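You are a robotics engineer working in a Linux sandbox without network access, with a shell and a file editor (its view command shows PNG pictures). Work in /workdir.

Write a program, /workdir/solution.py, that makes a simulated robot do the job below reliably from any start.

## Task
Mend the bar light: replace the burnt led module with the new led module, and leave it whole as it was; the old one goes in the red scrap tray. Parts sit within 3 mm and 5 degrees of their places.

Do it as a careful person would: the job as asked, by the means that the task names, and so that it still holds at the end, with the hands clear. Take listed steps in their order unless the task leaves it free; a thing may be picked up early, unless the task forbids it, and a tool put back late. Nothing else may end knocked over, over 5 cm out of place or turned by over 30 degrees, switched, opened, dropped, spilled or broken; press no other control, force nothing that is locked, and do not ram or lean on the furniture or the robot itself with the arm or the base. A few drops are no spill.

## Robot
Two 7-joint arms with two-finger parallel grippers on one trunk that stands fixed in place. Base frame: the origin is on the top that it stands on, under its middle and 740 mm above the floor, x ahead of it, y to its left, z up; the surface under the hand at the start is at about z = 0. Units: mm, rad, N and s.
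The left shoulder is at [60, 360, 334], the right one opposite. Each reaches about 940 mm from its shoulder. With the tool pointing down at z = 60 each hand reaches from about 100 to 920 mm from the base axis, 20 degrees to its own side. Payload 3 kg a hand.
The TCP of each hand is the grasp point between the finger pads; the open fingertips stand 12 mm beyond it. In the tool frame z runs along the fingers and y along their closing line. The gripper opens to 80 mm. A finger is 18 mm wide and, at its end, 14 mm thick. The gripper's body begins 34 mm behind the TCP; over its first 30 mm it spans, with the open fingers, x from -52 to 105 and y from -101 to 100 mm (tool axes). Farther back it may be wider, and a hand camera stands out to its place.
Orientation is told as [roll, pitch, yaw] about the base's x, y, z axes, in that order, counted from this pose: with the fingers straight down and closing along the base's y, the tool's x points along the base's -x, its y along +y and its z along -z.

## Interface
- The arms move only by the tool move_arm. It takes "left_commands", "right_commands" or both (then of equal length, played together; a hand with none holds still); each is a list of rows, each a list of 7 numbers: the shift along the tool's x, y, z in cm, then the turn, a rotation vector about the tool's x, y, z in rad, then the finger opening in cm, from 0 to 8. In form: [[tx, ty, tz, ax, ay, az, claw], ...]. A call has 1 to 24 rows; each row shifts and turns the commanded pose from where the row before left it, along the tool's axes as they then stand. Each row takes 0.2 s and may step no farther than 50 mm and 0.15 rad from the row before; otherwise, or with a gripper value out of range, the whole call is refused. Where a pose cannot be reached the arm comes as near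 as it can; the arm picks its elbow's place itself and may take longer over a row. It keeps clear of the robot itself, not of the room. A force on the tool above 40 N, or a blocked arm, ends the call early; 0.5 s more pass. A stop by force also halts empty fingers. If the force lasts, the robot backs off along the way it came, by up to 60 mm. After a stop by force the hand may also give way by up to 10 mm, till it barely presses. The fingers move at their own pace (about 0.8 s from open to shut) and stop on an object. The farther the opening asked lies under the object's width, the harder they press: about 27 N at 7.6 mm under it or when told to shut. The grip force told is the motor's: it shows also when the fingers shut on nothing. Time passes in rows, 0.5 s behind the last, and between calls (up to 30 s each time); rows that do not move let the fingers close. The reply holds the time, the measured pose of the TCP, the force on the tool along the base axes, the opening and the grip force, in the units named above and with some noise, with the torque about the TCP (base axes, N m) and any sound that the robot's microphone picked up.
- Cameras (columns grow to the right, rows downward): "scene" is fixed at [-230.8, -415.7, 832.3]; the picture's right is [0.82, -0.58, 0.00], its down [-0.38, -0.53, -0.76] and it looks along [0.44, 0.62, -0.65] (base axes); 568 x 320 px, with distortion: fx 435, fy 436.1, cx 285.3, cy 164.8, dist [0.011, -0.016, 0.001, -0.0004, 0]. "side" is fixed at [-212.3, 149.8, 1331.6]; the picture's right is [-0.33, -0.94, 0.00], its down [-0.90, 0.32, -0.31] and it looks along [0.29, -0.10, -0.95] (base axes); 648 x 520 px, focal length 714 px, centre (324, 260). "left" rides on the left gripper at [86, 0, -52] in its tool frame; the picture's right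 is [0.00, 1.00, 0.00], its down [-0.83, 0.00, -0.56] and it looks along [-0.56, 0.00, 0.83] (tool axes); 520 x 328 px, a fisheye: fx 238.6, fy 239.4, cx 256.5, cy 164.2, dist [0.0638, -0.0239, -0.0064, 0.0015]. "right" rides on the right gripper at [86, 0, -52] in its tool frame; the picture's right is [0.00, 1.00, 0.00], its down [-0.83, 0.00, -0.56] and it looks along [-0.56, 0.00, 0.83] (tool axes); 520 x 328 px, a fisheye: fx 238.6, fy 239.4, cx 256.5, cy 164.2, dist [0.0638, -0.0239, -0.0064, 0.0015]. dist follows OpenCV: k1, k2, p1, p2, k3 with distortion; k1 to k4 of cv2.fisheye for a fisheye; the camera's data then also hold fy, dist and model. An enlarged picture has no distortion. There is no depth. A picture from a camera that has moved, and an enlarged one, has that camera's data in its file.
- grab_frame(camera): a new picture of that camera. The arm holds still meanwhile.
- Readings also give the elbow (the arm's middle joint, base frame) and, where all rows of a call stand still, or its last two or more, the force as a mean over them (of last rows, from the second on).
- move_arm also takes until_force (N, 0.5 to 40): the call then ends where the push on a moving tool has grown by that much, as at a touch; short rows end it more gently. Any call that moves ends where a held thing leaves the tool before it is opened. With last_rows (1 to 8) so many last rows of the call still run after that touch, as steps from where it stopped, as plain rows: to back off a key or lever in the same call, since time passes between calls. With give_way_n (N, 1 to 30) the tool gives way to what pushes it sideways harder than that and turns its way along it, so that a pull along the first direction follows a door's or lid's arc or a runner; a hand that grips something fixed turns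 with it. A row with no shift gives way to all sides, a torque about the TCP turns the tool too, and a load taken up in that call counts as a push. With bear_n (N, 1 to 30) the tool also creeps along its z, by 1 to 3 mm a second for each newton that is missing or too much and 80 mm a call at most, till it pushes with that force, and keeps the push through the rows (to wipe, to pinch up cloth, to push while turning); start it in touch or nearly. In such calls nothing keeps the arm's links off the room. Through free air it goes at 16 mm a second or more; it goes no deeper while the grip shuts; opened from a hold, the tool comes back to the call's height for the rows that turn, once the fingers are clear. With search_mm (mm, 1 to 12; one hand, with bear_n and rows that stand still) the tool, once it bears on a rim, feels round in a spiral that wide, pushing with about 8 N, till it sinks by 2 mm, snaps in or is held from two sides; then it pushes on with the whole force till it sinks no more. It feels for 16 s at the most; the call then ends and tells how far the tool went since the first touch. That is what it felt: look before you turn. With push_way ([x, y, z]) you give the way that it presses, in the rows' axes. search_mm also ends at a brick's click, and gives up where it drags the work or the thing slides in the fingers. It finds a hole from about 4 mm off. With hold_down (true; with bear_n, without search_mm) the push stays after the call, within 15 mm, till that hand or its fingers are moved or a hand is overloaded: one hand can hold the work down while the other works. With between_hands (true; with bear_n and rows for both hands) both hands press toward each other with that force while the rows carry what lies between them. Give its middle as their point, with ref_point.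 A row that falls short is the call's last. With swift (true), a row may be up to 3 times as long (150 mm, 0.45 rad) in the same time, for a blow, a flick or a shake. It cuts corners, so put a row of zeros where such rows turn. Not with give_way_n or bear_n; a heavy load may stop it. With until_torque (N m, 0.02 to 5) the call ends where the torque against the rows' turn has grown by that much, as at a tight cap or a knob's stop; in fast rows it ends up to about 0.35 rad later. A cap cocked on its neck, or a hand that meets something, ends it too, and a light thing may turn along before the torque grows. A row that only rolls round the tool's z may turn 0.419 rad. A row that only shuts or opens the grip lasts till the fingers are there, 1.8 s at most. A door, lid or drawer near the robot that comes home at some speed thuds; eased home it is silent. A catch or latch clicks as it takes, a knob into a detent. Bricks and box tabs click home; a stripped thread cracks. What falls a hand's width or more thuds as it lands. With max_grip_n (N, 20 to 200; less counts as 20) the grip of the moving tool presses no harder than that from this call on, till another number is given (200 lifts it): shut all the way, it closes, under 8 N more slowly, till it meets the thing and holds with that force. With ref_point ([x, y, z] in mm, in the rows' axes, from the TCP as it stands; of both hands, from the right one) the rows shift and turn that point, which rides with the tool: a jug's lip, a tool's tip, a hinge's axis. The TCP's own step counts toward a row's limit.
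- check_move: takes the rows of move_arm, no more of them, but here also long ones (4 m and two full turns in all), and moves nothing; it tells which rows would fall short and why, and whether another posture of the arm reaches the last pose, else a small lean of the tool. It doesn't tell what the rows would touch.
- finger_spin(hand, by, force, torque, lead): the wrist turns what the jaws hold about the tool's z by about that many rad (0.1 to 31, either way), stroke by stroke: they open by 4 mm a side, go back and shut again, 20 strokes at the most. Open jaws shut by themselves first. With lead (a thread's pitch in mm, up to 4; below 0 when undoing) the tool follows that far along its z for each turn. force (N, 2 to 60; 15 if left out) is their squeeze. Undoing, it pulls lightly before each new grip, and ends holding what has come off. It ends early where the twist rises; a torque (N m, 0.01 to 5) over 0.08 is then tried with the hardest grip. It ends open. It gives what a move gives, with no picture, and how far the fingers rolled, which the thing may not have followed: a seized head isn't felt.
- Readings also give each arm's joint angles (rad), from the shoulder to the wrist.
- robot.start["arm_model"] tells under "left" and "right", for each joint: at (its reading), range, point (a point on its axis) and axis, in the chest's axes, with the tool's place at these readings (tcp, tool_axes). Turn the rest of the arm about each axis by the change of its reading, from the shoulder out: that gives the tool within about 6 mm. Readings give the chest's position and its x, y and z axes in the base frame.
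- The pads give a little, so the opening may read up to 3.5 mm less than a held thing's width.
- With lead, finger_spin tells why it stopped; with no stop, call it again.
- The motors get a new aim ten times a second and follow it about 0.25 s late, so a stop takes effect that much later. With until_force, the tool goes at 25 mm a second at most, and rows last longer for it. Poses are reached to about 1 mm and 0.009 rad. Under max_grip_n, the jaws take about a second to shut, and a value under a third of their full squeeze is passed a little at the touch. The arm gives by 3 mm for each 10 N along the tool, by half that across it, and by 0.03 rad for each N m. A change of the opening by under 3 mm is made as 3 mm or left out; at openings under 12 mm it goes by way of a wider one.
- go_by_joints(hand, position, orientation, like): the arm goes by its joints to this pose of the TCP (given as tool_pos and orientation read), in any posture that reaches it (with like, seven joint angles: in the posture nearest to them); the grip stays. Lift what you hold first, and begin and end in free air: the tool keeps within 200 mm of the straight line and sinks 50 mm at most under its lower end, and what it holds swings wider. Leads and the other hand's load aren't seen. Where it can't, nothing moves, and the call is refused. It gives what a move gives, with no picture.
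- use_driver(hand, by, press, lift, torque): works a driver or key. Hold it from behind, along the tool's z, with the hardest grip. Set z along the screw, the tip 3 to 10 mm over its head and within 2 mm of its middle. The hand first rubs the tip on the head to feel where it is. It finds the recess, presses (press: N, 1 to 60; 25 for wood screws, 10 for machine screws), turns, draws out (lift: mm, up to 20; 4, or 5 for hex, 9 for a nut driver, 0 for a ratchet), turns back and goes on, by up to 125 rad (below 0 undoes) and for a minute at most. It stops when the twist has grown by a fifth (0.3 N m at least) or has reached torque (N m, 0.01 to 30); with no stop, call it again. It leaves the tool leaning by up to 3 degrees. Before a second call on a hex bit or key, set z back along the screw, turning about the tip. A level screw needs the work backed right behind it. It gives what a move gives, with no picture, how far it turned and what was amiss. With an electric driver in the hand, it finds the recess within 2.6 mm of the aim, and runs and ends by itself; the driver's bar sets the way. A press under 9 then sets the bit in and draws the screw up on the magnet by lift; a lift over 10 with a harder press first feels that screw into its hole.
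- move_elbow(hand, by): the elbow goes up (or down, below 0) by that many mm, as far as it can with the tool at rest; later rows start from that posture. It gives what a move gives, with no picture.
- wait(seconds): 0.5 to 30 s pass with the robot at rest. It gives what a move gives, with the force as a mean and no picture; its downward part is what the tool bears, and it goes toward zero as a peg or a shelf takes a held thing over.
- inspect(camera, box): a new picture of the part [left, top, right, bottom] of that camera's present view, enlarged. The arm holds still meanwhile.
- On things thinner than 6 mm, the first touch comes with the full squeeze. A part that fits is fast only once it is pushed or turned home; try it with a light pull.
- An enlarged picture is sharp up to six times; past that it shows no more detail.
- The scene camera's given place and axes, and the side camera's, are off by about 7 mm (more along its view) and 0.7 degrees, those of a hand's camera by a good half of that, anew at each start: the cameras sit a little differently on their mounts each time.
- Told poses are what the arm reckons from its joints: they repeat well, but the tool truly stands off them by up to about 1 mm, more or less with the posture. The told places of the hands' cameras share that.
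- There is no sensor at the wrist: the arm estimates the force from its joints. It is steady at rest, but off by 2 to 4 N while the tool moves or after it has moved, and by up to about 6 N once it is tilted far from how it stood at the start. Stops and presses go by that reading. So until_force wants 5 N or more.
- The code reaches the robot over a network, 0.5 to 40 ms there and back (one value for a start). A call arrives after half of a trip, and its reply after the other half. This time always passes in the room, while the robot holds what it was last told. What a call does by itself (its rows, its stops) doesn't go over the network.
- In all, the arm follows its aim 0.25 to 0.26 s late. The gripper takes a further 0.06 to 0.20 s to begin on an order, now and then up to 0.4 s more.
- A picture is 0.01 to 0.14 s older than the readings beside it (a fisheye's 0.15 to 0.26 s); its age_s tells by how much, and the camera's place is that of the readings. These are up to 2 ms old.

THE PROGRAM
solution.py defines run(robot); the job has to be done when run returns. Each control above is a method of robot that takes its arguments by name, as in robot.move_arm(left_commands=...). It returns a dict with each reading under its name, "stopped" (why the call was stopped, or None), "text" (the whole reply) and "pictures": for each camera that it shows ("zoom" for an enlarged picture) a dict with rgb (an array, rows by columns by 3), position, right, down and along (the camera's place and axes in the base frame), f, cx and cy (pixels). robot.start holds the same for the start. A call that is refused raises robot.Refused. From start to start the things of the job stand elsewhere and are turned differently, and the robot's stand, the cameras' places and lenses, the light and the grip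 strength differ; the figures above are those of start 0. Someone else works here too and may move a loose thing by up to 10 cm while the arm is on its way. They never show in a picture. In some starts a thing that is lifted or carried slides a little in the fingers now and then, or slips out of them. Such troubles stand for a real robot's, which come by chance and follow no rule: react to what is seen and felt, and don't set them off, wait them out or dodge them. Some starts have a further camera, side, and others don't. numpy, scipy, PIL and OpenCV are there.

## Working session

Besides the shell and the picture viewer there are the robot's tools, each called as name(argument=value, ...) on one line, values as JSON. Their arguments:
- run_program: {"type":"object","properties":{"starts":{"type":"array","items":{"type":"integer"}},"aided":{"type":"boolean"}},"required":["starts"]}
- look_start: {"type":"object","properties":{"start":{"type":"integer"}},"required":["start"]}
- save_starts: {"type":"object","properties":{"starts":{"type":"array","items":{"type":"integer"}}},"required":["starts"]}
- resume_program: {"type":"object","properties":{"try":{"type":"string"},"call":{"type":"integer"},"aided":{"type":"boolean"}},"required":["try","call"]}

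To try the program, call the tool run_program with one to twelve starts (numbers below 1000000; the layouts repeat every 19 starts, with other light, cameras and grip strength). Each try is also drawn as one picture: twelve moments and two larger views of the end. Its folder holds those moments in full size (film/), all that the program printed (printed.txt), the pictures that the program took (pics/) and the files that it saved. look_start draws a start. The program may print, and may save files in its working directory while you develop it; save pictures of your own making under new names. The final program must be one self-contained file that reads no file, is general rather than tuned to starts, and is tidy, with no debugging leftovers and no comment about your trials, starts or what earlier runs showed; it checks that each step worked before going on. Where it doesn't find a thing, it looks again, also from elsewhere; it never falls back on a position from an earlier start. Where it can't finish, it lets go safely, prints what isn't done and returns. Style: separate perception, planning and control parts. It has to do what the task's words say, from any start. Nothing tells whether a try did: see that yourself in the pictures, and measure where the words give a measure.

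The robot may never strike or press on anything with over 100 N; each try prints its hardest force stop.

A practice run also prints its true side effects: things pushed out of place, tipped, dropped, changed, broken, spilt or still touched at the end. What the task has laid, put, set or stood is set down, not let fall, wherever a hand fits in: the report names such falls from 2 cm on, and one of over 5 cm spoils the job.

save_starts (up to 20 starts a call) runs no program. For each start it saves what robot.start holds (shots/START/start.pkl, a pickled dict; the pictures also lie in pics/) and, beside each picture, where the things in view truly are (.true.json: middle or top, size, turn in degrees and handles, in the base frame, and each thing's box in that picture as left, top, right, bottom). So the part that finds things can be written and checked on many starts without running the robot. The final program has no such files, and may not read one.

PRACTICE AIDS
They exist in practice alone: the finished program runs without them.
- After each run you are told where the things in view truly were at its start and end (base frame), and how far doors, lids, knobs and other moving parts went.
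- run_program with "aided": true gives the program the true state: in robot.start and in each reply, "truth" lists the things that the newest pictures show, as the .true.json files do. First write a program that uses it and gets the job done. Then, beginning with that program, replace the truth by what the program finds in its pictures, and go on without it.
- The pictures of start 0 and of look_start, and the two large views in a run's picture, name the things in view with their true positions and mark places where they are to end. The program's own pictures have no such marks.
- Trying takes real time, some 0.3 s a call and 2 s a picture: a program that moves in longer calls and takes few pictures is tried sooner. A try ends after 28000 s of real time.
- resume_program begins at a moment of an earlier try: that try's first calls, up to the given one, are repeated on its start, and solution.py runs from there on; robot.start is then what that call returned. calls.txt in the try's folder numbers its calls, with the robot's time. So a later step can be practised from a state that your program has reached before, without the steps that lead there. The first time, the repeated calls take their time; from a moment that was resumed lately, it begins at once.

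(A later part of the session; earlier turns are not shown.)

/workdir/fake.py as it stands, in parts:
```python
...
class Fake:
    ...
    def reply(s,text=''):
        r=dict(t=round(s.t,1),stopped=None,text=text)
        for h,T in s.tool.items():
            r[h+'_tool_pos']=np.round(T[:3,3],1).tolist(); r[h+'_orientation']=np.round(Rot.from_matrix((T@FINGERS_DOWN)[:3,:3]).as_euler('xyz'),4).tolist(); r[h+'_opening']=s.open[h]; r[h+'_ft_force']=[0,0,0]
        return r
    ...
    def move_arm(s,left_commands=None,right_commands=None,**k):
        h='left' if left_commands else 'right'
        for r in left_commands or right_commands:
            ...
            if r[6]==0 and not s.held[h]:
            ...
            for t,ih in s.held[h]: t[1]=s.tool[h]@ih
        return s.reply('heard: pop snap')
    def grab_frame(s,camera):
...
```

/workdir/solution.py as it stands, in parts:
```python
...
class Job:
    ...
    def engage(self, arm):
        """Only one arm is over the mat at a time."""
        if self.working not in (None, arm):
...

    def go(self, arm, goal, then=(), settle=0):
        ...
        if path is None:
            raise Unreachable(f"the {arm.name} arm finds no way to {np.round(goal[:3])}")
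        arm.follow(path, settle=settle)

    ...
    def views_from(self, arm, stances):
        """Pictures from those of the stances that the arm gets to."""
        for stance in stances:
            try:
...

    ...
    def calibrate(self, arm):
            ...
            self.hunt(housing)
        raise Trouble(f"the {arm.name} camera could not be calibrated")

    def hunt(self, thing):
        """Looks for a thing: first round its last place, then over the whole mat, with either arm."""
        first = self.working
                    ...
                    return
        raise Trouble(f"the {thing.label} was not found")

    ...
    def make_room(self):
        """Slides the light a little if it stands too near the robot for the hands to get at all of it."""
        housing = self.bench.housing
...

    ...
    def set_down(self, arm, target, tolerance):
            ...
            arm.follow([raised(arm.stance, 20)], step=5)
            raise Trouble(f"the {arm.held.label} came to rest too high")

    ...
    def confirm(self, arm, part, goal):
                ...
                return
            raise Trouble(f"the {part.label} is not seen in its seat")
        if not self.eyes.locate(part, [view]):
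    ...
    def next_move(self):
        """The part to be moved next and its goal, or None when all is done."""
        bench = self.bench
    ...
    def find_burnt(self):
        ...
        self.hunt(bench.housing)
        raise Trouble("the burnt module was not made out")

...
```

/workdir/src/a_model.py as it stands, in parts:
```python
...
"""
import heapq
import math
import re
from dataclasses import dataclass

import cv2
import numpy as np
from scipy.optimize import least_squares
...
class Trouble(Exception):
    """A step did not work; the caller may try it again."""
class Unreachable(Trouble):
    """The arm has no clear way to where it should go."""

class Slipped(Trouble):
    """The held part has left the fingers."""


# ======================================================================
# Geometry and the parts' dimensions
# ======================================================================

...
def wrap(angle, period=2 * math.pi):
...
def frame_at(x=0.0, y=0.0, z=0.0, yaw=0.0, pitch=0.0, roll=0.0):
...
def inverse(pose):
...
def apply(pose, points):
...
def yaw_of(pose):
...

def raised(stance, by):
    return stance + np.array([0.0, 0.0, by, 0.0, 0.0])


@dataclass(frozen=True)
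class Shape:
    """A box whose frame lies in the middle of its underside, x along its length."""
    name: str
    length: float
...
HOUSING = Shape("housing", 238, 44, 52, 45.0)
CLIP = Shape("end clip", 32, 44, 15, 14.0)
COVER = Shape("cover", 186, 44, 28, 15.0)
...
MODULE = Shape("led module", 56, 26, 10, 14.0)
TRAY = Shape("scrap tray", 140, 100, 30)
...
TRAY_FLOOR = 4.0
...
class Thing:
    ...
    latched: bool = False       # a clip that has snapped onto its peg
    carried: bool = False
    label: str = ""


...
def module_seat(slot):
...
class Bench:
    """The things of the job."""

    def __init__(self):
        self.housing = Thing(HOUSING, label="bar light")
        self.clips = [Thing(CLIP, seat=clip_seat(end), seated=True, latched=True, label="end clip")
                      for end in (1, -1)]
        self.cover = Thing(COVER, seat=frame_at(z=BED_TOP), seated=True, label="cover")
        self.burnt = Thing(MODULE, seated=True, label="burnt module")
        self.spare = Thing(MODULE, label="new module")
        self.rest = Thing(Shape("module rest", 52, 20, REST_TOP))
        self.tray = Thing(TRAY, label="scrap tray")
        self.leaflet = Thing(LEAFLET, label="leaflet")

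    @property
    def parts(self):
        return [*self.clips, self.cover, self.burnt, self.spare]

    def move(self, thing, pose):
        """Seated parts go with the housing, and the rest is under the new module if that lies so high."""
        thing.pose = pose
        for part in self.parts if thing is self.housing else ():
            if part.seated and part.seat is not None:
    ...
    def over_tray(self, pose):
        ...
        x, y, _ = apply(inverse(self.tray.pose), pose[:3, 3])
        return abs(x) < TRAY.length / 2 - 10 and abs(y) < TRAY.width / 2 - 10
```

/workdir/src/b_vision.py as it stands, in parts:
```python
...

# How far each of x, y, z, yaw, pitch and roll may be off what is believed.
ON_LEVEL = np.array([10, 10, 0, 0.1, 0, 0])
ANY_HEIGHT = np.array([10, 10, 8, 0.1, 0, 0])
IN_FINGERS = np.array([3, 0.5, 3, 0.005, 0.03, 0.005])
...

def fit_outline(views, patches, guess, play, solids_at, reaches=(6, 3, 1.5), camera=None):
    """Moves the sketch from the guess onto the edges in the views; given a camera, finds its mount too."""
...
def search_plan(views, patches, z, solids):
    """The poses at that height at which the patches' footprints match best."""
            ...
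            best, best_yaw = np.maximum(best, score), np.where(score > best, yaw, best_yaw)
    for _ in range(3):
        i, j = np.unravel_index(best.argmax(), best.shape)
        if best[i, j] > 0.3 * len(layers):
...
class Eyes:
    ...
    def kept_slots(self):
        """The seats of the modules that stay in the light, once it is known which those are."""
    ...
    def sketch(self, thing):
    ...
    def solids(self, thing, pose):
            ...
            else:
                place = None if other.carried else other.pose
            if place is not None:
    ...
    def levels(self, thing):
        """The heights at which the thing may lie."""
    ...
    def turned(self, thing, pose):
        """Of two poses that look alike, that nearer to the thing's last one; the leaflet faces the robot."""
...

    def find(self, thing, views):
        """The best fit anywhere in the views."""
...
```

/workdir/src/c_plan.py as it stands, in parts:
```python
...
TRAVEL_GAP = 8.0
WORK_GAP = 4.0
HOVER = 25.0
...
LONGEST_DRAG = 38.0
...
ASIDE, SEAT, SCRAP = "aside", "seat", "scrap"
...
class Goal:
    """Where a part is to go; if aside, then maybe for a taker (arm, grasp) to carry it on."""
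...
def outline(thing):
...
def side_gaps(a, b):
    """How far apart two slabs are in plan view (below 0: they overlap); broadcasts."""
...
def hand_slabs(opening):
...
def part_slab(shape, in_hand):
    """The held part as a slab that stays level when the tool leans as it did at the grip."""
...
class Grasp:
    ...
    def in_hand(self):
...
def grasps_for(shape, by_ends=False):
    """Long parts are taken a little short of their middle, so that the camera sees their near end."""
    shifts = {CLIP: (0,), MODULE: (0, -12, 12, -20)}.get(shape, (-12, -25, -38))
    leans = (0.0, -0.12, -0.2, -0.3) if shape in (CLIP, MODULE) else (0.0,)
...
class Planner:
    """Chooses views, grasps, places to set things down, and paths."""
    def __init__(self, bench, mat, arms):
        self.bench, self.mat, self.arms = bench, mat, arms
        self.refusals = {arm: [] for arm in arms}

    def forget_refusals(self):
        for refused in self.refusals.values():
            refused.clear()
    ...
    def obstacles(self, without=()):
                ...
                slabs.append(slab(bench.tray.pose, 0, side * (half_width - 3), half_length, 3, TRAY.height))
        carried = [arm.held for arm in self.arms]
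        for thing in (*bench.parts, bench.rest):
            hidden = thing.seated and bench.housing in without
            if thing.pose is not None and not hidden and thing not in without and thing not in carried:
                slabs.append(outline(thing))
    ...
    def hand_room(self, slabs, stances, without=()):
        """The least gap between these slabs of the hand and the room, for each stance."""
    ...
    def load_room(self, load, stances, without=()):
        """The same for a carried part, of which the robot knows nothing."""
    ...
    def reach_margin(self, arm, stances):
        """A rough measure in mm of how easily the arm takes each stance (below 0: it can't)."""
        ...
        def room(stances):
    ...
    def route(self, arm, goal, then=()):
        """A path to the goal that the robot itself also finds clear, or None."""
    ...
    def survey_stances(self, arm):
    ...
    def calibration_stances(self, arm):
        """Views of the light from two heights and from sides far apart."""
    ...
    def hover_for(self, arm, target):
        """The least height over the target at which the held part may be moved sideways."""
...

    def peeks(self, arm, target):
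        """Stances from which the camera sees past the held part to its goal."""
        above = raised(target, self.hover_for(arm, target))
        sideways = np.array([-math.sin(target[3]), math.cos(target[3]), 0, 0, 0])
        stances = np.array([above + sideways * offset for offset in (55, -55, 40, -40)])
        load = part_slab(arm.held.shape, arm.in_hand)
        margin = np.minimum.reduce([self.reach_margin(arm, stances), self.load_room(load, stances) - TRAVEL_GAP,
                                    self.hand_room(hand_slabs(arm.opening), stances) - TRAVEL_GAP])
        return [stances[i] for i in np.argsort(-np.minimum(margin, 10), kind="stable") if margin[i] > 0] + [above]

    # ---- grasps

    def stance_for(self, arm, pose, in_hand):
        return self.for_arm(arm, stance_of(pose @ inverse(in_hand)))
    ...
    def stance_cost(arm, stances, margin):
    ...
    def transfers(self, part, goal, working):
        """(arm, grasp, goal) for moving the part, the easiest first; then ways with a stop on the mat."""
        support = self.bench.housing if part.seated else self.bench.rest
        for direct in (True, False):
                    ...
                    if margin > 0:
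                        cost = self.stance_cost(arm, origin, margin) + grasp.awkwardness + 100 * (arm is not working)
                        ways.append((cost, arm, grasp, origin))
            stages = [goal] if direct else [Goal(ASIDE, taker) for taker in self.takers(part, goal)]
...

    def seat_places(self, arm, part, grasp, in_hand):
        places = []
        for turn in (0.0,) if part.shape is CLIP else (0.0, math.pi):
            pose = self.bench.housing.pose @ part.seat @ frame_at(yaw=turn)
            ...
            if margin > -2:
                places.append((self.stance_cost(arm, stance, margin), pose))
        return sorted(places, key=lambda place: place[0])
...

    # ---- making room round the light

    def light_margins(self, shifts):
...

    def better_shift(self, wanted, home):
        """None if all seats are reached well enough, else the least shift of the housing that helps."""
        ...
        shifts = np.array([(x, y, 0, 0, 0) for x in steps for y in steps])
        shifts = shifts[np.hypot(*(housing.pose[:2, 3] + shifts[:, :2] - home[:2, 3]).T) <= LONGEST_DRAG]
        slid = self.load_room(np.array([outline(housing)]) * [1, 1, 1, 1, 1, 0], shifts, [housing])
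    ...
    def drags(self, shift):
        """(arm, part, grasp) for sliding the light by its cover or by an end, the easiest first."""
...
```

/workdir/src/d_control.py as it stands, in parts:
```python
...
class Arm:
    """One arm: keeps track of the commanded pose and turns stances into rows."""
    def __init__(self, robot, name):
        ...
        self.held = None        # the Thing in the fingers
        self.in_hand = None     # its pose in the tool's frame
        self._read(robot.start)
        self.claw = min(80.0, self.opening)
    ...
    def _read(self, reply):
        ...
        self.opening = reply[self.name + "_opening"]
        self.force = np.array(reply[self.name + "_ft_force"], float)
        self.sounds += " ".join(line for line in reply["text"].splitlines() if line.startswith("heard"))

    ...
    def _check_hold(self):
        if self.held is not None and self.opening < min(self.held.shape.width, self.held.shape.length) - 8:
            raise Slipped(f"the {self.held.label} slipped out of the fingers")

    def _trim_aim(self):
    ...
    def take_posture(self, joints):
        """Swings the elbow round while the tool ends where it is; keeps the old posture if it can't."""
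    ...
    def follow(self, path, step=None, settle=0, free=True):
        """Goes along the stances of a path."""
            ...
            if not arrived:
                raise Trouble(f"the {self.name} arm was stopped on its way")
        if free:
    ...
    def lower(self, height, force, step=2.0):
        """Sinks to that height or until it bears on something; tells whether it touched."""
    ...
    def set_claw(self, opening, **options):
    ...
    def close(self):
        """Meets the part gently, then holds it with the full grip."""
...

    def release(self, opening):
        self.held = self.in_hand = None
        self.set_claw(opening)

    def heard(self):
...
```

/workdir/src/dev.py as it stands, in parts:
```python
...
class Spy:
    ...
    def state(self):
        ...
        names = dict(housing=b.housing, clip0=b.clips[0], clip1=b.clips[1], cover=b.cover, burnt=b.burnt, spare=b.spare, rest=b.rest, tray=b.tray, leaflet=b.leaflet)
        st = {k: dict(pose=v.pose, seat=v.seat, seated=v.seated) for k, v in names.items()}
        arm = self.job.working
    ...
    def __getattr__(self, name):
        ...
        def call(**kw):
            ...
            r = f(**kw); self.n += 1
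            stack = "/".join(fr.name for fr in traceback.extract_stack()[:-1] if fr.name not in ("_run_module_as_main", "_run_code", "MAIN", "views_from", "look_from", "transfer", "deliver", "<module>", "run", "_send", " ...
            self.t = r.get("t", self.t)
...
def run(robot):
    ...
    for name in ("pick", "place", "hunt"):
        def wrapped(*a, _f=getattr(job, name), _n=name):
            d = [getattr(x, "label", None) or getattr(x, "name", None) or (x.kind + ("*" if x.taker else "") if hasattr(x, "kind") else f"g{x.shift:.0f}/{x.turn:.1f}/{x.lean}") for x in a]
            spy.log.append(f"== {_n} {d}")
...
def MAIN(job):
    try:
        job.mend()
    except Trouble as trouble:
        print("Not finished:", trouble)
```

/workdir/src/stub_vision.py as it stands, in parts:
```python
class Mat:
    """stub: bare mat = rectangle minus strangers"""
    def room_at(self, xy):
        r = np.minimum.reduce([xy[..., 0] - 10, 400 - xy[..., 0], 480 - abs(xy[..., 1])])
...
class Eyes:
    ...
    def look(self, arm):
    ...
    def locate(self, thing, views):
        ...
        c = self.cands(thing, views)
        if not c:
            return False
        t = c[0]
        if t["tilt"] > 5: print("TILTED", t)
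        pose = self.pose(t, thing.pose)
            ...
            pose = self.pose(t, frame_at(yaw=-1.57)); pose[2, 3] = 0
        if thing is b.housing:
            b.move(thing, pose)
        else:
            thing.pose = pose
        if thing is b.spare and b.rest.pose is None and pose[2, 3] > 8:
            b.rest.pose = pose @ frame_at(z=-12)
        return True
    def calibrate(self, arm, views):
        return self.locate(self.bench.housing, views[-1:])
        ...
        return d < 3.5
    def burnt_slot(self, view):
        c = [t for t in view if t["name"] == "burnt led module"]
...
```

```bash
cd /workdir; cp -r src src_bak3; python3 - <<'EOF'
import re
def sub(path, a, b, n=1):
    s=open(path).read(); assert s.count(a)>=1, (path,a); open(path,'w').write(s.replace(a,b) if n==0 else s.replace(a,b,n))
A,B,C,D='src/a_model.py','src/b_vision.py','src/c_plan.py','src/d_control.py'
# ---- model
sub(A,"import heapq\nimport math\nimport re\nfrom dataclasses import dataclass","import heapq\nimport math\nimport re\nfrom collections import Counter\nfrom contextlib import suppress\nfrom dataclasses import dataclass\nfrom itertools import islice")
sub(A,'''class Slipped(Trouble):
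    """The held part has left the fingers."""
''','''class Slipped(Trouble):
    """The held part has left the fingers."""


class Bumped(Trouble):
    """The arm was stopped by something on its way."""
''')
sub(A,'''def raised(stance, by):
    return stance + np.array([0.0, 0.0, by, 0.0, 0.0])
''','''def raised(stance, by):
    return stance + np.array([0.0, 0.0, by, 0.0, 0.0])


def drift(pose, other):
    """How far two poses are apart, counting a turn as the way of a point 60 mm out."""
    return np.linalg.norm(pose[:3, 3] - other[:3, 3]) + 60 * abs(wrap(yaw_of(pose) - yaw_of(other)))
''')
sub(A,'''    carried: bool = False
''','''    carried: bool = False
    lost: bool = False          # the pose only tells where it was last
''')
sub(A,'''    def move(self, thing, pose):''','''    @property
    def loose(self):
        """The things that may be moved each by itself."""
        return [self.housing, self.tray] + [part for part in self.parts if not part.seated and not part.carried]

    def move(self, thing, pose):''')
sub(A,'''        thing.pose = pose
        for part in''','''        thing.pose, thing.lost = pose, False
        for part in''')
sub(A,'''        return abs(x) < TRAY.length / 2 - 10 and abs(y) < TRAY.width / 2 - 10
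''','''        return abs(x) < TRAY.length / 2 - 10 and abs(y) < TRAY.width / 2 - 10

    def in_tray(self, part):
        return not part.seated and not part.carried and self.over_tray(part.pose) and part.pose[2, 3] < TRAY_FLOOR + 8

    def on_light(self, part):
        """Whether the part is in its seat or lies anyhow on the housing."""
        if part.seated:
            return True
        x, y, z = apply(inverse(self.housing.pose), part.pose[:3, 3])
        return abs(x) < HOUSING.length / 2 + 10 and abs(y) < HOUSING.width / 2 + 10 and z > 6

    def fixed(self, part):
        return part.seated and (part.latched or part.shape is not CLIP)
''')
# ---- vision
sub(B,'''    def __init__(self):
        self.mount = np.eye(4)
        self.cast = np.zeros(2)
        self.slack = 4.0        # by how many pixels a right outline may miss its edge
''','''    def __init__(self):
        self.mount = np.eye(4)
        self.cast = np.zeros(2)
        self.calibrated = False

    @property
    def slack(self):
        """By how many pixels a right outline may miss its edge."""
        return 1.5 if self.calibrated else 4.0
''')
s=open(B).read()
i=s.index('    def find(self, thing, views):'); j=s.index('    def burnt_slot(self, view):')
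s=s[:i]+'''    def is_twin(self, thing, pose):
        """Whether another thing that looks the same is known to be there."""
        bench = self.bench
        twins = [part.pose for part in bench.parts if part is not thing and part.shape is thing.shape
                 and part.pose is not None and not part.carried and not part.lost]
        if thing.shape is MODULE:
            twins += [bench.housing.pose @ seat for seat in self.kept_slots()]
        return any(np.hypot(*(twin[:2, 3] - pose[:2, 3])) < 20 for twin in twins)

    def find(self, thing, views):
        """The best fit anywhere in the views, or None."""
        patches, solids, fits = self.sketch(thing), self.solids(thing, None), []
        for z in self.levels(thing):
            guesses = (guess for guess in search_plan(views, patches, z, solids) if not self.is_twin(thing, guess))
            for guess in islice(guesses, 3):
                fit = self.settle(thing, views, self.turned(thing, guess), reaches=WIDE_REACHES)
                if fit.sure and not self.is_twin(thing, fit.pose):
                    fits.append(fit)
            if any(fit.support > 0.8 for fit in fits):
                break
        return max(fits, key=lambda fit: fit.hits * fit.support, default=None)

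    def locate(self, thing, views):
        """Measures the thing where it is believed to be, else searches the views; gives the fit or None."""
        fits = [] if thing.pose is None else [self.settle(thing, views, thing.pose)]
        if thing.lost or not any(fit.sure for fit in fits):
            fits.append(self.find(thing, views))
        best = max((fit for fit in fits if fit and (fit.sure if thing.lost else fit.sound)),
                   key=lambda fit: fit.hits * fit.support, default=None)
        if best:
            self.bench.move(thing, best.pose)
        return best

    def locate_among(self, thing, views):
        """Finds the thing in any one of the views, then measures it in the one that shows it best."""
        if not any(self.locate(thing, [view]) for view in views):
            return False
        fits = [self.settle(thing, [view], thing.pose, reaches=WIDE_REACHES) for view in views]
        for fit in sorted((fit for fit in fits if fit.sure), key=lambda fit: fit.doubt[:2].max())[:1]:
            self.bench.move(thing, fit.pose)
        return True

    def calibrate(self, arm, views):
        """Finds how the camera sits on the hand, from views of the light from several sides."""
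        housing, camera = self.bench.housing, self.cameras[arm.name]
        camera.calibrated = True
        fit = self.fit(housing, views, housing.pose, ON_LEVEL, reaches=(16, 10, 6, 3, 1.5), camera=camera)
        if len(views) >= 3 and fit.sure and fit.support >= 0.8:
            self.bench.move(housing, fit.pose)
        else:
            camera.mount, camera.calibrated = np.eye(4), False
        return camera.calibrated

    def measure_hold(self, arm, view):
        """Measures how the part sits in the fingers; tells whether that is now well known."""
        by_ends = abs(arm.in_hand[1, 0]) > 0.7
        play = IN_FINGERS[[1, 0, 2, 3, 5, 4]] if by_ends else IN_FINGERS
        fit = max((self.fit(arm.held, [view], view.tool @ arm.in_hand, play, reaches=reaches)
                   for reaches in (REACHES, WIDE_REACHES)), key=lambda fit: fit.hits * fit.support)
        if fit.sound and fit.support > 0.55:
            arm.in_hand = inverse(view.tool) @ fit.pose
        return fit.sure

    def in_seat(self, part, views):
        fit = self.fit(part, views, part.pose, ANY_HEIGHT)
        off = np.abs(apply(inverse(part.pose), fit.pose[:3, 3]))
        return fit.sound and (off < 2.5 + fit.doubt[:3]).all()

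'''+s[j:]
open(B,'w').write(s)
sub(B,"reaches=(6, 3, 1.5), camera=None","reaches=REACHES, camera=None")
sub(B,'''# How far each of x''','''# How far off an edge is looked for, in one round after the other.
REACHES = (6, 3, 1.5)
WIDE_REACHES = (12, 6, 3, 1.5)

# How far each of x''')
sub(B,'''    for _ in range(3):
        i, j =''','''    for _ in range(8):
        i, j =''')
sub(B,"place = None if other.carried else other.pose","place = None if other.carried or other.lost else other.pose")
# ---- planner
sub(C,"(-12, -25, -38)","(-18, -28, -38)")
sub(C,'''        self.refusals = {arm: [] for arm in arms}

''','''        self.refusals = {arm: [] for arm in arms}
        self.failures = Counter()       # of each (arm, grasp)

''')
sub(C,'''@dataclass
class Grasp:''','''@dataclass(frozen=True)
class Grasp:''')
sub(C,'''        carried = [arm.held for arm in self.arms]
''','')
sub(C,"thing not in without and thing not in carried:","thing not in without and not thing.carried:")
s=open(C).read()
i=s.index('    def peeks(self, arm, target):'); j=s.index('    # ---- grasps')
s=s[:i]+'''    def peeks(self, arm, target):
        """Stances from which the camera sees past the held part to its seat: (ahead, aside, up, turn) off it."""
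        offsets = {CLIP: [(20, 0, 0, 0), (0, 0, 15, 0), (0, 30, 0, 0), (0, -30, 0, 0)],
                   COVER: [(0, side * aside, 0, side * turn) for aside, turn in ((70, 0), (55, 0), (0, 0.6), (0, 0.4))
                           for side in (1, -1)]}.get(arm.held.shape, [(0, 0, 0, 0), (15, 0, 10, 0)])
        above = raised(target, self.hover_for(arm, target))
        stances = np.array([above + [*apply(frame_at(yaw=target[3]), offset[:3]), offset[3], 0] for offset in offsets])
        load = part_slab(arm.held.shape, arm.in_hand)
        margin = np.minimum.reduce([self.reach_margin(arm, stances), self.load_room(load, stances) - TRAVEL_GAP,
                                    self.hand_room(hand_slabs(arm.opening), stances) - WORK_GAP])
        return [stances[i] for i in np.argsort(margin < 2, kind="stable") if margin[i] > 0][:4] or [above]

'''+s[j:]
open(C,'w').write(s)
sub(C,"support = self.bench.housing if part.seated else self.bench.rest","support = self.bench.housing if self.bench.on_light(part) else self.bench.rest")
sub(C,'''                        cost = self.stance_cost(arm, origin, margin) + grasp.awkwardness + 100 * (arm is not working)
''','''                        cost = (self.stance_cost(arm, origin, margin) + grasp.awkwardness
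                                + 100 * (arm is not working) + 150 * self.failures[arm, grasp])
''')
sub(C,'''    def seat_places(self, arm, part, grasp, in_hand):
        places = []''','''    def seat_places(self, arm, part, grasp, in_hand):
        """The cover and the module also fit the other way round, which is the second choice."""
        places = []''')
sub(C,"places.append((self.stance_cost(arm, stance, margin), pose))","places.append((self.stance_cost(arm, stance, margin) + 400 * (turn > 0), pose))")
sub(C,"def better_shift(self, wanted, home):","def better_shift(self, wanted, dragged):")
sub(C,"shifts[np.hypot(*(housing.pose[:2, 3] + shifts[:, :2] - home[:2, 3]).T) <= LONGEST_DRAG]","shifts[np.hypot(*(dragged + shifts[:, :2]).T) <= LONGEST_DRAG]")
# ---- control
sub(D,'''        self.in_hand = None     # its pose in the tool's frame
''','''        self.grasp = None
        self.in_hand = None     # its pose in the tool's frame
        self.held_width = None
''')
sub(D,'''        self.force = np.array(reply[self.name + "_ft_force"], float)
''','''        self.joints = reply[self.name + "_joint angles"]
        self.stop = reply["stopped"] or ""
''')
sub(D,'''        if self.held is not None and self.opening < min(self.held.shape.width, self.held.shape.length) - 8:
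            raise Slipped(f"the {self.held.label} slipped out of the fingers")
''','''        """A part that has slipped out is lost from there, and the fingers let go of whatever they caught."""
        if self.held is not None and ("left the tool" in self.stop or self.opening < self.held_width - 4):
            part = self.held
            part.pose, part.lost = self.tool @ self.in_hand, True
            self.release()
            raise Slipped(f"the {part.label} slipped out of the fingers")
''')
sub(D,'''                raise Trouble(f"the {self.name} arm was stopped on its way")''','''                raise (Bumped if self.stop else Unreachable)(f"the {self.name} arm was stopped on its way")''')
sub(D,'''    def release(self, opening):
        self.held = self.in_hand = None
        self.set_claw(opening)
''','''    def hold(self, part, grasp):
        self.held, self.grasp, self.in_hand, self.held_width = part, grasp, grasp.in_hand, self.opening
        part.seated, part.carried = False, True

    def release(self):
        self.held.carried = False
        self.held = self.in_hand = None
        self.set_claw(self.grasp.opening)
''')
EOF
cat > src/e_task.py <<'EOF'


# ======================================================================
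# The job
# ======================================================================

SAFE_HEIGHT = 400.0
CLEAR_HEIGHT = 110.0    # the hand and its load pass over all the things of the job
PARKED_JOINTS = [0.0, -0.5, -0.9, 2.2, -0.4, 1.3, 0.1]
GUARD_FORCE = 10.0
SNAP_FORCE = 30.0
SEAT_TOLERANCE = 3.0    # a part that misses its pins or peg stays 6 mm high or more
GROUND_TOLERANCE = 9.0
DISPLACED = 8.0
REGRIPS = (4.0, -1.5, 5.5, 3.0)
NUDGES = ((0, 0), (0, 0), (0, 0), (1.5, 0), (-1.5, 0), (0, 1.2), (0, -1.2))
MAX_STEPS = 30


class Job:

    def __init__(self, robot):
        self.arms = [Arm(robot, "right"), Arm(robot, "left")]
        self.bench = Bench()
        mat = Mat(self.bench)
        self.eyes = Eyes(robot, self.bench, mat)
        self.planner = Planner(self.bench, mat, self.arms)
        self.working = None
        self.surveyed = False
        self.dragged = np.zeros(2)
        self.comfort = 4.0      # the least reach to spare at the light's seats

    # ---- getting about

    def go(self, arm, goal, then=(), settle=0):
        path = self.planner.route(arm, goal, then)
        if path is None:
            raise Unreachable(f"the {arm.name} arm finds no way to {np.round(goal[:3])}")
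        arm.follow(path, settle=settle)

    def rise(self, arm):
        if arm.stance[2] < CLEAR_HEIGHT:
            with suppress(Unreachable):
                self.go(arm, raised(arm.stance, CLEAR_HEIGHT - arm.stance[2]))

    def park(self, arm):
        """Out to the side, with the shoulder turned so that it leaves the other arm most room."""
        self.go(arm, np.array([300, arm.side * 760, SAFE_HEIGHT, arm.side * 0.8, 0]))
        if abs(arm.joints[0] - PARKED_JOINTS[0]) > 0.3:
            arm.take_posture(PARKED_JOINTS)

    def engage(self, arm):
        """Only one arm is over the mat at a time."""
        if self.working is not arm:
            self.park(self.working)
        self.working = arm

    def views_from(self, arm, stances):
        """Pictures from those of the stances that the arm gets to."""
        for stance in stances:
            try:
                self.go(arm, stance, settle=2)
            except Unreachable:
                continue
            yield self.eyes.look(arm)

    # ---- finding things

    def survey(self):
        """Finds the things of the job, and how each camera sits on its hand."""
        bench, seen = self.bench, []
        if self.working is None:
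            for arm in self.arms:
                arm.follow([raised(arm.stance, SAFE_HEIGHT - arm.stance[2])])
            self.working = self.arms[-1]
        for arm in self.arms:
            self.engage(arm)
            views = list(self.views_from(arm, self.planner.survey_stances(arm)[:2]))
            for thing in (bench.leaflet, bench.housing):
                if not (views and self.eyes.locate(thing, views)) and thing.pose is None:
                    self.hunt(thing)
            seen = views + self.calibrate(arm) + seen
        self.eyes.locate(bench.leaflet, seen)
        for thing in (bench.tray, bench.spare):
            if not self.eyes.locate_among(thing, seen):
                self.hunt(thing)
        self.surveyed = True

    def calibrate(self, arm):
        for _ in range(3):
            self.engage(arm)
            views = list(self.views_from(arm, self.planner.calibration_stances(arm)))
            if views and self.eyes.calibrate(arm, views):
                return views
            self.hunt(self.bench.housing)
        raise Trouble(f"the {arm.name} camera could not be calibrated")

    def hunt(self, thing):
        """Looks for a thing: first round its last place, then over the whole mat, with either arm."""
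        first, thing.lost = self.working, True
        self.rise(first)
        for arm in [first] if first.held else sorted(self.arms, key=lambda arm: arm is not first):
            self.engage(arm)
            stances = self.planner.survey_stances(arm)
            if thing.pose is not None:
                stances = self.planner.lookouts(arm, thing.pose[:3, 3], 170, 3) + stances
            for view in self.views_from(arm, stances):
                if self.eyes.locate(thing, [view]):
                    if thing in self.bench.parts:
                        self.tell_height(arm, thing, view)
                    return
        raise Trouble(f"the {thing.label} was not found")

    def tell_height(self, arm, part, view):
        """A second view from another side shows what the part lies on."""
        for second in islice(self.views_from(arm, self.planner.lookouts(arm, part.pose[:3, 3], 130, 2)[::-1]), 1):
            self.eyes.locate(part, [view, second])

    def sight(self, thing, views):
        """Measures a thing in one view after the other till it is seen well; it must be where it was believed to be."""
        believed, found = thing.pose, False
        for view in views:
            fit = self.eyes.locate(thing, [view])
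            found = found or fit is not None
            if fit and (fit.doubt[:2].max() < 0.5 or drift(believed, thing.pose) > DISPLACED):
                break
        if not found:
            self.hunt(thing)
        if not found or drift(believed, thing.pose) > DISPLACED:
            raise Trouble(f"the {thing.label} was not where it had been")

    def find_burnt(self):
        bench = self.bench
        for arm in sorted(self.arms, key=lambda arm: arm is not self.working):
            self.engage(arm)
            for view in self.views_from(arm, self.planner.lookouts(arm, bench.housing.pose[:3, 3], 130, 4)):
                slot = self.eyes.burnt_slot(view) if self.eyes.locate(bench.housing, [view]) else None
                if slot is not None:
                    bench.burnt.seat = bench.spare.seat = module_seat(slot)
                    bench.move(bench.housing, bench.housing.pose)
                    return
        bench.housing.lost = True
        raise Trouble("the burnt module was not made out")

    def listen(self, arm):
        """The clip at the fingers snaps as it latches, and pops as it comes free."""
        clip = min(self.bench.clips, key=lambda clip: (not clip.carried) * math.dist(clip.pose[:3, 3], arm.tool[:3, 3]))
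        for sound in re.findall("snap|pop", arm.heard()):
            clip.latched = sound == "snap"

    # ---- taking a part

    def grip(self, arm, part, grasp):
        """Closes the fingers on the part, by a last look from just above it; gives their stance."""
        self.engage(arm)
        if abs(arm.claw - grasp.opening) > 1:
            arm.set_claw(grasp.opening)
        target = self.planner.stance_for(arm, part.pose, grasp.in_hand)
        self.go(arm, raised(target, grasp.hover), then=[target], settle=2)
        self.sight(self.bench.housing if part.seated else part, [self.eyes.look(arm)])
        target = self.planner.stance_for(arm, part.pose, grasp.in_hand)
        arm.follow([raised(target, grasp.hover - 4)], settle=1)
        if not (arm.lower(target[2], GUARD_FORCE) and arm.stance[2] > target[2] + 1.5):
            arm.close()
            self.listen(arm)
            if abs(arm.opening - grasp.span + 1) < 3:
                return target
        self.back_off(arm, grasp)
        self.planner.failures[arm, grasp] += 1
        (self.bench.housing if part.seated else part).lost = True
        raise Trouble(f"the fingers did not get hold of the {part.label}")

    def back_off(self, arm, grasp):
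        if arm.claw != grasp.opening:
            arm.set_claw(grasp.opening)
        arm.follow([raised(arm.stance, grasp.hover)], step=7, settle=2)
        self.listen(arm)

    def regrip(self, arm, grasp, stance):
        arm.set_claw(grasp.opening)
        arm.follow([stance], step=2, settle=1, free=False)
        arm.close()
        self.listen(arm)

    def twist(self, arm, clip):
        start = arm.stance
        for turn in (0.02, 0.035):
            if clip.latched:
                arm.follow([start + [0, 0, 0.5, turn, 0], start + [0, 0, 1.0, -turn, 0], raised(start, 1.5)],
                           settle=1, free=False)
                self.listen(arm)

    def unlatch(self, arm, clip, grasp, target):
        """A straight pull would lift the whole light; a slight twist frees the clip, at one height of grip or another."""
        self.twist(arm, clip)
        if not clip.latched:
            return
        for height in REGRIPS:
            self.regrip(arm, grasp, raised(target, height))
            self.twist(arm, clip)
            if not clip.latched:
                return self.regrip(arm, grasp, target)
        self.back_off(arm, grasp)
        self.planner.failures[arm, grasp] += 1
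        raise Trouble("the end clip does not come off")

    def pick(self, arm, part, grasp):
        target = self.grip(arm, part, grasp)
        if part.latched:
            self.unlatch(arm, part, grasp, target)
        arm.hold(part, grasp)
        arm.follow([raised(target, 14)], step=3.5, free=False)
        arm.follow([raised(target, self.planner.hover_for(arm, target))], step=10, settle=2)
        self.eyes.measure_hold(arm, self.eyes.look(arm))

    def make_room(self):
        """Slides the light a little if it stands too near the robot for the hands to get at all of it."""
        housing = self.bench.housing
        shift = self.planner.better_shift(self.comfort, self.dragged)
        for arm, handle, grasp in () if shift is None else self.planner.drags(shift):
            try:
                target = self.grip(arm, handle, grasp)
            except Unreachable:
                continue
            try:
                arm.follow([target + shift], step=3.0, free=False)
            finally:
                self.dragged += (arm.stance - target)[:2]
                self.bench.move(housing, frame_at(*(arm.stance - target)[:2]) @ housing.pose)
                self.back_off(arm, grasp)
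            return self.sight(housing, [self.eyes.look(arm)])

    # ---- setting a part down

    def approach(self, arm, goal, pose):
        """Brings the held part over its goal, by a last look at both; gives the goal's pose as now seen."""
        planner, part = self.planner, arm.held
        anchor = {SEAT: self.bench.housing, SCRAP: self.bench.tray}.get(goal.kind)
        target = planner.stance_for(arm, pose, arm.in_hand)
        stances = planner.peeks(arm, target) if goal.kind == SEAT else [raised(target, planner.hover_for(arm, target))]
        measured = []

        def views():
            for view in self.views_from(arm, stances):
                measured.append(self.eyes.measure_hold(arm, view))
                yield view
            if not measured:
                raise Unreachable(f"the {arm.name} arm does not reach the place for the {part.label}")

        if anchor is None:
            next(views())
            return pose
        offset = inverse(anchor.pose) @ pose
        self.sight(anchor, views())
        if goal.kind == SEAT and not any(measured):
            raise Trouble(f"it is not seen how the {part.label} sits in the fingers")
        return anchor.pose @ offset

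    def set_down(self, arm, target, tolerance):
        self.go(arm, raised(target, self.planner.hover_for(arm, target)), then=[target], settle=1)
        arm.lower(target[2] - 0.5, GUARD_FORCE)
        if arm.stance[2] > target[2] + tolerance:
            arm.follow([raised(arm.stance, 20)], step=5)
            raise Trouble(f"the {arm.held.label} came to rest too high")

    def latch(self, arm, target):
        """Presses the held clip home; since the arm gives, it aims below the seat."""
        clip = arm.held
        for depth in (5.0, 7.0, 9.0, 11.0):
            stopped = not clip.latched and arm.lower(target[2] - depth, SNAP_FORCE, step=1.0)
            self.listen(arm)
            if stopped or clip.latched:
                break
        arm.follow([raised(target, -1.0)], step=2, free=False)
        self.listen(arm)
        if not clip.latched:
            arm.follow([raised(target, HOVER)], step=4)
            raise Trouble("the end clip did not snap in")

    def place(self, arm, goal, nudge=(0, 0)):
        planner, part, grasp = self.planner, arm.held, arm.grasp
        places = planner.places(arm, part, goal, grasp, arm.in_hand, arm.stance)
        if not places:
            return False
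        pose = places[0][1]
        try:
            pose = self.approach(arm, goal, pose)
            target = planner.stance_for(arm, pose @ frame_at(*nudge), arm.in_hand)
            self.set_down(arm, target, SEAT_TOLERANCE if goal.kind == SEAT else GROUND_TOLERANCE)
        except Trouble as trouble:
            if arm.held and (isinstance(trouble, Unreachable) or goal.kind == ASIDE):
                planner.refusals[arm].append(planner.stance_for(arm, pose, arm.in_hand))
            raise
        if goal.kind == SEAT and part.shape is CLIP:
            self.latch(arm, target)
        arm.release()
        part.pose, part.seated = pose, goal.kind == SEAT
        self.back_off(arm, grasp)
        self.confirm(arm, part)
        return True

    def confirm(self, arm, part):
        """Sees that the part lies where it was put; if not, it counts as lost."""
        bench = self.bench
        if not part.seated:
            part.lost = not self.eyes.locate(part, [self.eyes.look(arm)])
        elif not self.seen_in_seat(arm, part):
            part.seated, part.lost, bench.housing.lost = part.latched, not part.latched, True
            raise Trouble(f"the {part.label} is not seen in its seat")

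    def seen_in_seat(self, arm, part):
        lookouts = self.planner.lookouts(arm, part.pose[:3, 3], 130, 2)
        return any(self.eyes.locate(self.bench.housing, [view]) and self.eyes.in_seat(part, [view])
                   for view in chain([self.eyes.look(arm)], self.views_from(arm, lookouts)))

    def deliver(self, arm, goal):
        """Tries the goal several times; tells whether the part got there."""
        for nudge in NUDGES:
            try:
                return self.place(arm, goal, nudge)
            except Trouble as trouble:
                if arm.held is None or isinstance(trouble, Bumped):
                    raise
                print("Once more:", trouble)
        return False

    def put_away(self, arm):
        """Frees the hand of a part that did not get to its goal."""
        part = arm.held
        self.planner.failures[arm, arm.grasp] += 1
        if not self.deliver(arm, Goal(ASIDE)):
            self.planner.forget_refusals()
            raise Trouble(f"there is no place to put the {part.label} down")
        part.lost = True

    # ---- the order of the work

    def next_move(self):
        """The part to be moved next and its goal, or None when all is done."""
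        bench = self.bench
        in_the_way = [] if bench.cover.seated and bench.spare.seated else bench.clips + [bench.cover] * (not bench.spare.seated)
        for part in in_the_way:
            if bench.on_light(part):
                return part, Goal(ASIDE)
        if bench.burnt.seat is None:
            self.find_burnt()
        if not bench.in_tray(bench.burnt):
            return bench.burnt, Goal(SCRAP)
        for part in (bench.spare, bench.cover, *bench.clips):
            if not bench.fixed(part):
                return part, Goal(SEAT)
        return None

    def transfer(self, part, goal):
        """Moves the part to its goal, or at least on its way; tells whether there was a way to try."""
        tried = False
        for arm, grasp, stage in self.planner.transfers(part, goal, self.working):
            tried = True
            try:
                self.pick(arm, part, grasp)
            except Unreachable:
                if arm.held is None:
                    self.planner.refusals[arm].append(self.planner.stance_for(arm, part.pose, grasp.in_hand))
                    continue
            if self.deliver(arm, stage) and stage is goal:
                self.planner.forget_refusals()
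            break
        return tried

    def clear_the_way(self, part):
        """With no way to move the part, the arms start afresh and the nearest loose part is moved off."""
        self.park(self.working)
        self.planner.forget_refusals()
        self.comfort += 6.0
        for neighbour in self.planner.neighbours(part):
            if self.transfer(neighbour, Goal(ASIDE)):
                break
        raise Trouble(f"neither arm could move the {part.label}")

    def step(self):
        """Does the next thing that is to be done; tells whether the job is finished."""
        if not self.surveyed:
            self.survey()
        if self.working.held:
            self.put_away(self.working)
        for thing in self.bench.loose:
            if thing.lost:
                self.hunt(thing)
        move = self.next_move()
        if move is not None:
            self.make_room()
            if not self.transfer(*move):
                self.clear_the_way(move[0])
        return move is None

    def mend(self):
        for _ in range(MAX_STEPS):
            try:
                if self.step():
                    return
            except Trouble as trouble:
                print("Setback:", trouble)
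                for thing in self.bench.loose if isinstance(trouble, Bumped) and self.surveyed else ():
                    thing.lost = True

    def leave(self):
        """Sets down whatever is still held and takes the hand away."""
        arm = self.working
        if arm is None:
            return
        with suppress(Trouble):
            if arm.held:
                self.put_away(arm)
        with suppress(Trouble):
            if arm.held:
                arm.lower(arm.grasp.shape.grip_height, GUARD_FORCE)
                arm.release()
        with suppress(Trouble):
            self.rise(arm)
            self.planner.forget_refusals()
            self.park(arm)

    def left_undone(self):
        bench = self.bench
        undone = [] if bench.in_tray(bench.burnt) else ["the burnt module is not in the scrap tray"]
        return undone + [f"the {part.label} is not fitted" for part in (bench.spare, bench.cover, *bench.clips)
                         if not bench.fixed(part)]


def run(robot):
    job = Job(robot)
    try:
        job.mend()
        job.leave()
    except robot.Refused as refusal:
        print("The robot refused a call:", refusal)
    undone = job.left_undone()
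    print("Not done: " + "; ".join(undone) if undone else "The bar light is mended.")
EOF
python3 - <<'EOF'
def sub(path, a, b):
    s=open(path).read(); assert a in s, (path,a); open(path,'w').write(s.replace(a,b,1))
sub('/workdir/src/a_model.py',"import islice","import chain, islice")
sub('/workdir/src/c_plan.py','''    # ---- making room round the light
''','''    def neighbours(self, part):
        """The loose parts that lie so near the part or the light that they may hinder the fingers."""
        bench = self.bench
        others = [other for other in bench.loose if other in bench.parts and other is not part and not bench.in_tray(other)]
        gaps = {other: side_gaps(np.array(outline(other)), np.array([outline(part), outline(bench.housing)])).min()
                for other in others}
        return sorted((other for other in others if gaps[other] < 30), key=gaps.get)

    # ---- making room round the light
''')
S='/workdir/src/stub_vision.py'
sub(S,'''    def room_at(self, xy):''','''    def __init__(self, bench): pass
    def room_at(self, xy):''')
sub(S,'''        if not c:
            return False
        t = c[0]
        if t["tilt"]''','''        if not c:
            return None
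        t = c[0]
        if t["tilt"]''')
sub(S,'''        if thing is b.housing:
            b.move(thing, pose)
        else:
            thing.pose = pose
        if thing is b.spare and b.rest.pose is None and pose[2, 3] > 8:
            b.rest.pose = pose @ frame_at(z=-12)
        return True
''','''        b.move(thing, pose)
        return type("F", (), dict(doubt=np.zeros(6)))()
    locate_among = locate
''')
sub('/workdir/fake.py',"r[h+'_ft_force']=[0,0,0]","r[h+'_joint angles']=[0]*7")
sub('/workdir/fake.py',"return s.reply('heard: pop snap')","return s.reply('heard: snap' if k.get('until_force')==30 else 'heard: pop' if 0<abs(r[5])<.05 or (len(left_commands or right_commands)==4 and 0<abs((left_commands or right_commands)[0][5])<.04) else '')")
sub('/workdir/src/dev.py',"st = {k: dict(pose=v.pose, seat=v.seat, seated=v.seated)","st = {k: dict(pose=v.pose, seat=v.seat, seated=v.seated, lost=v.lost)")
sub('/workdir/src/dev.py','''    try:
        job.mend()
    except Trouble as trouble:
        print("Not finished:", trouble)''','''    job.mend(); job.leave(); print("UNDONE:", job.left_undone())''')
sub('/workdir/src/dev.py','''        def wrapped(*a, _f=getattr(job, name), _n=name):
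            d = [getattr(x, "label", None) or getattr(x, "name", None) or (x.kind + ("*" if x.taker else "") if hasattr(x, "kind") else f"g{x.shift:.0f}/{x.turn:.1f}/{x.lean}") for x in a]''','''        def wrapped(*a, _f=getattr(job, name), _n=name):
            d = [getattr(x, "label", None) or getattr(x, "name", None) or (x.kind + ("*" if x.taker else "") if hasattr(x, "kind") else f"g{x.shift:.0f}/{x.turn:.1f}/{x.lean}") for x in a if not isinstance(x, tuple)]''')
sub('/workdir/src/dev.py','''"deliver", "<module>",''','''"deliver", "step", "<module>",''')
EOF
time ./fk.sh 0 1 3 9 10 15 16
```

```text
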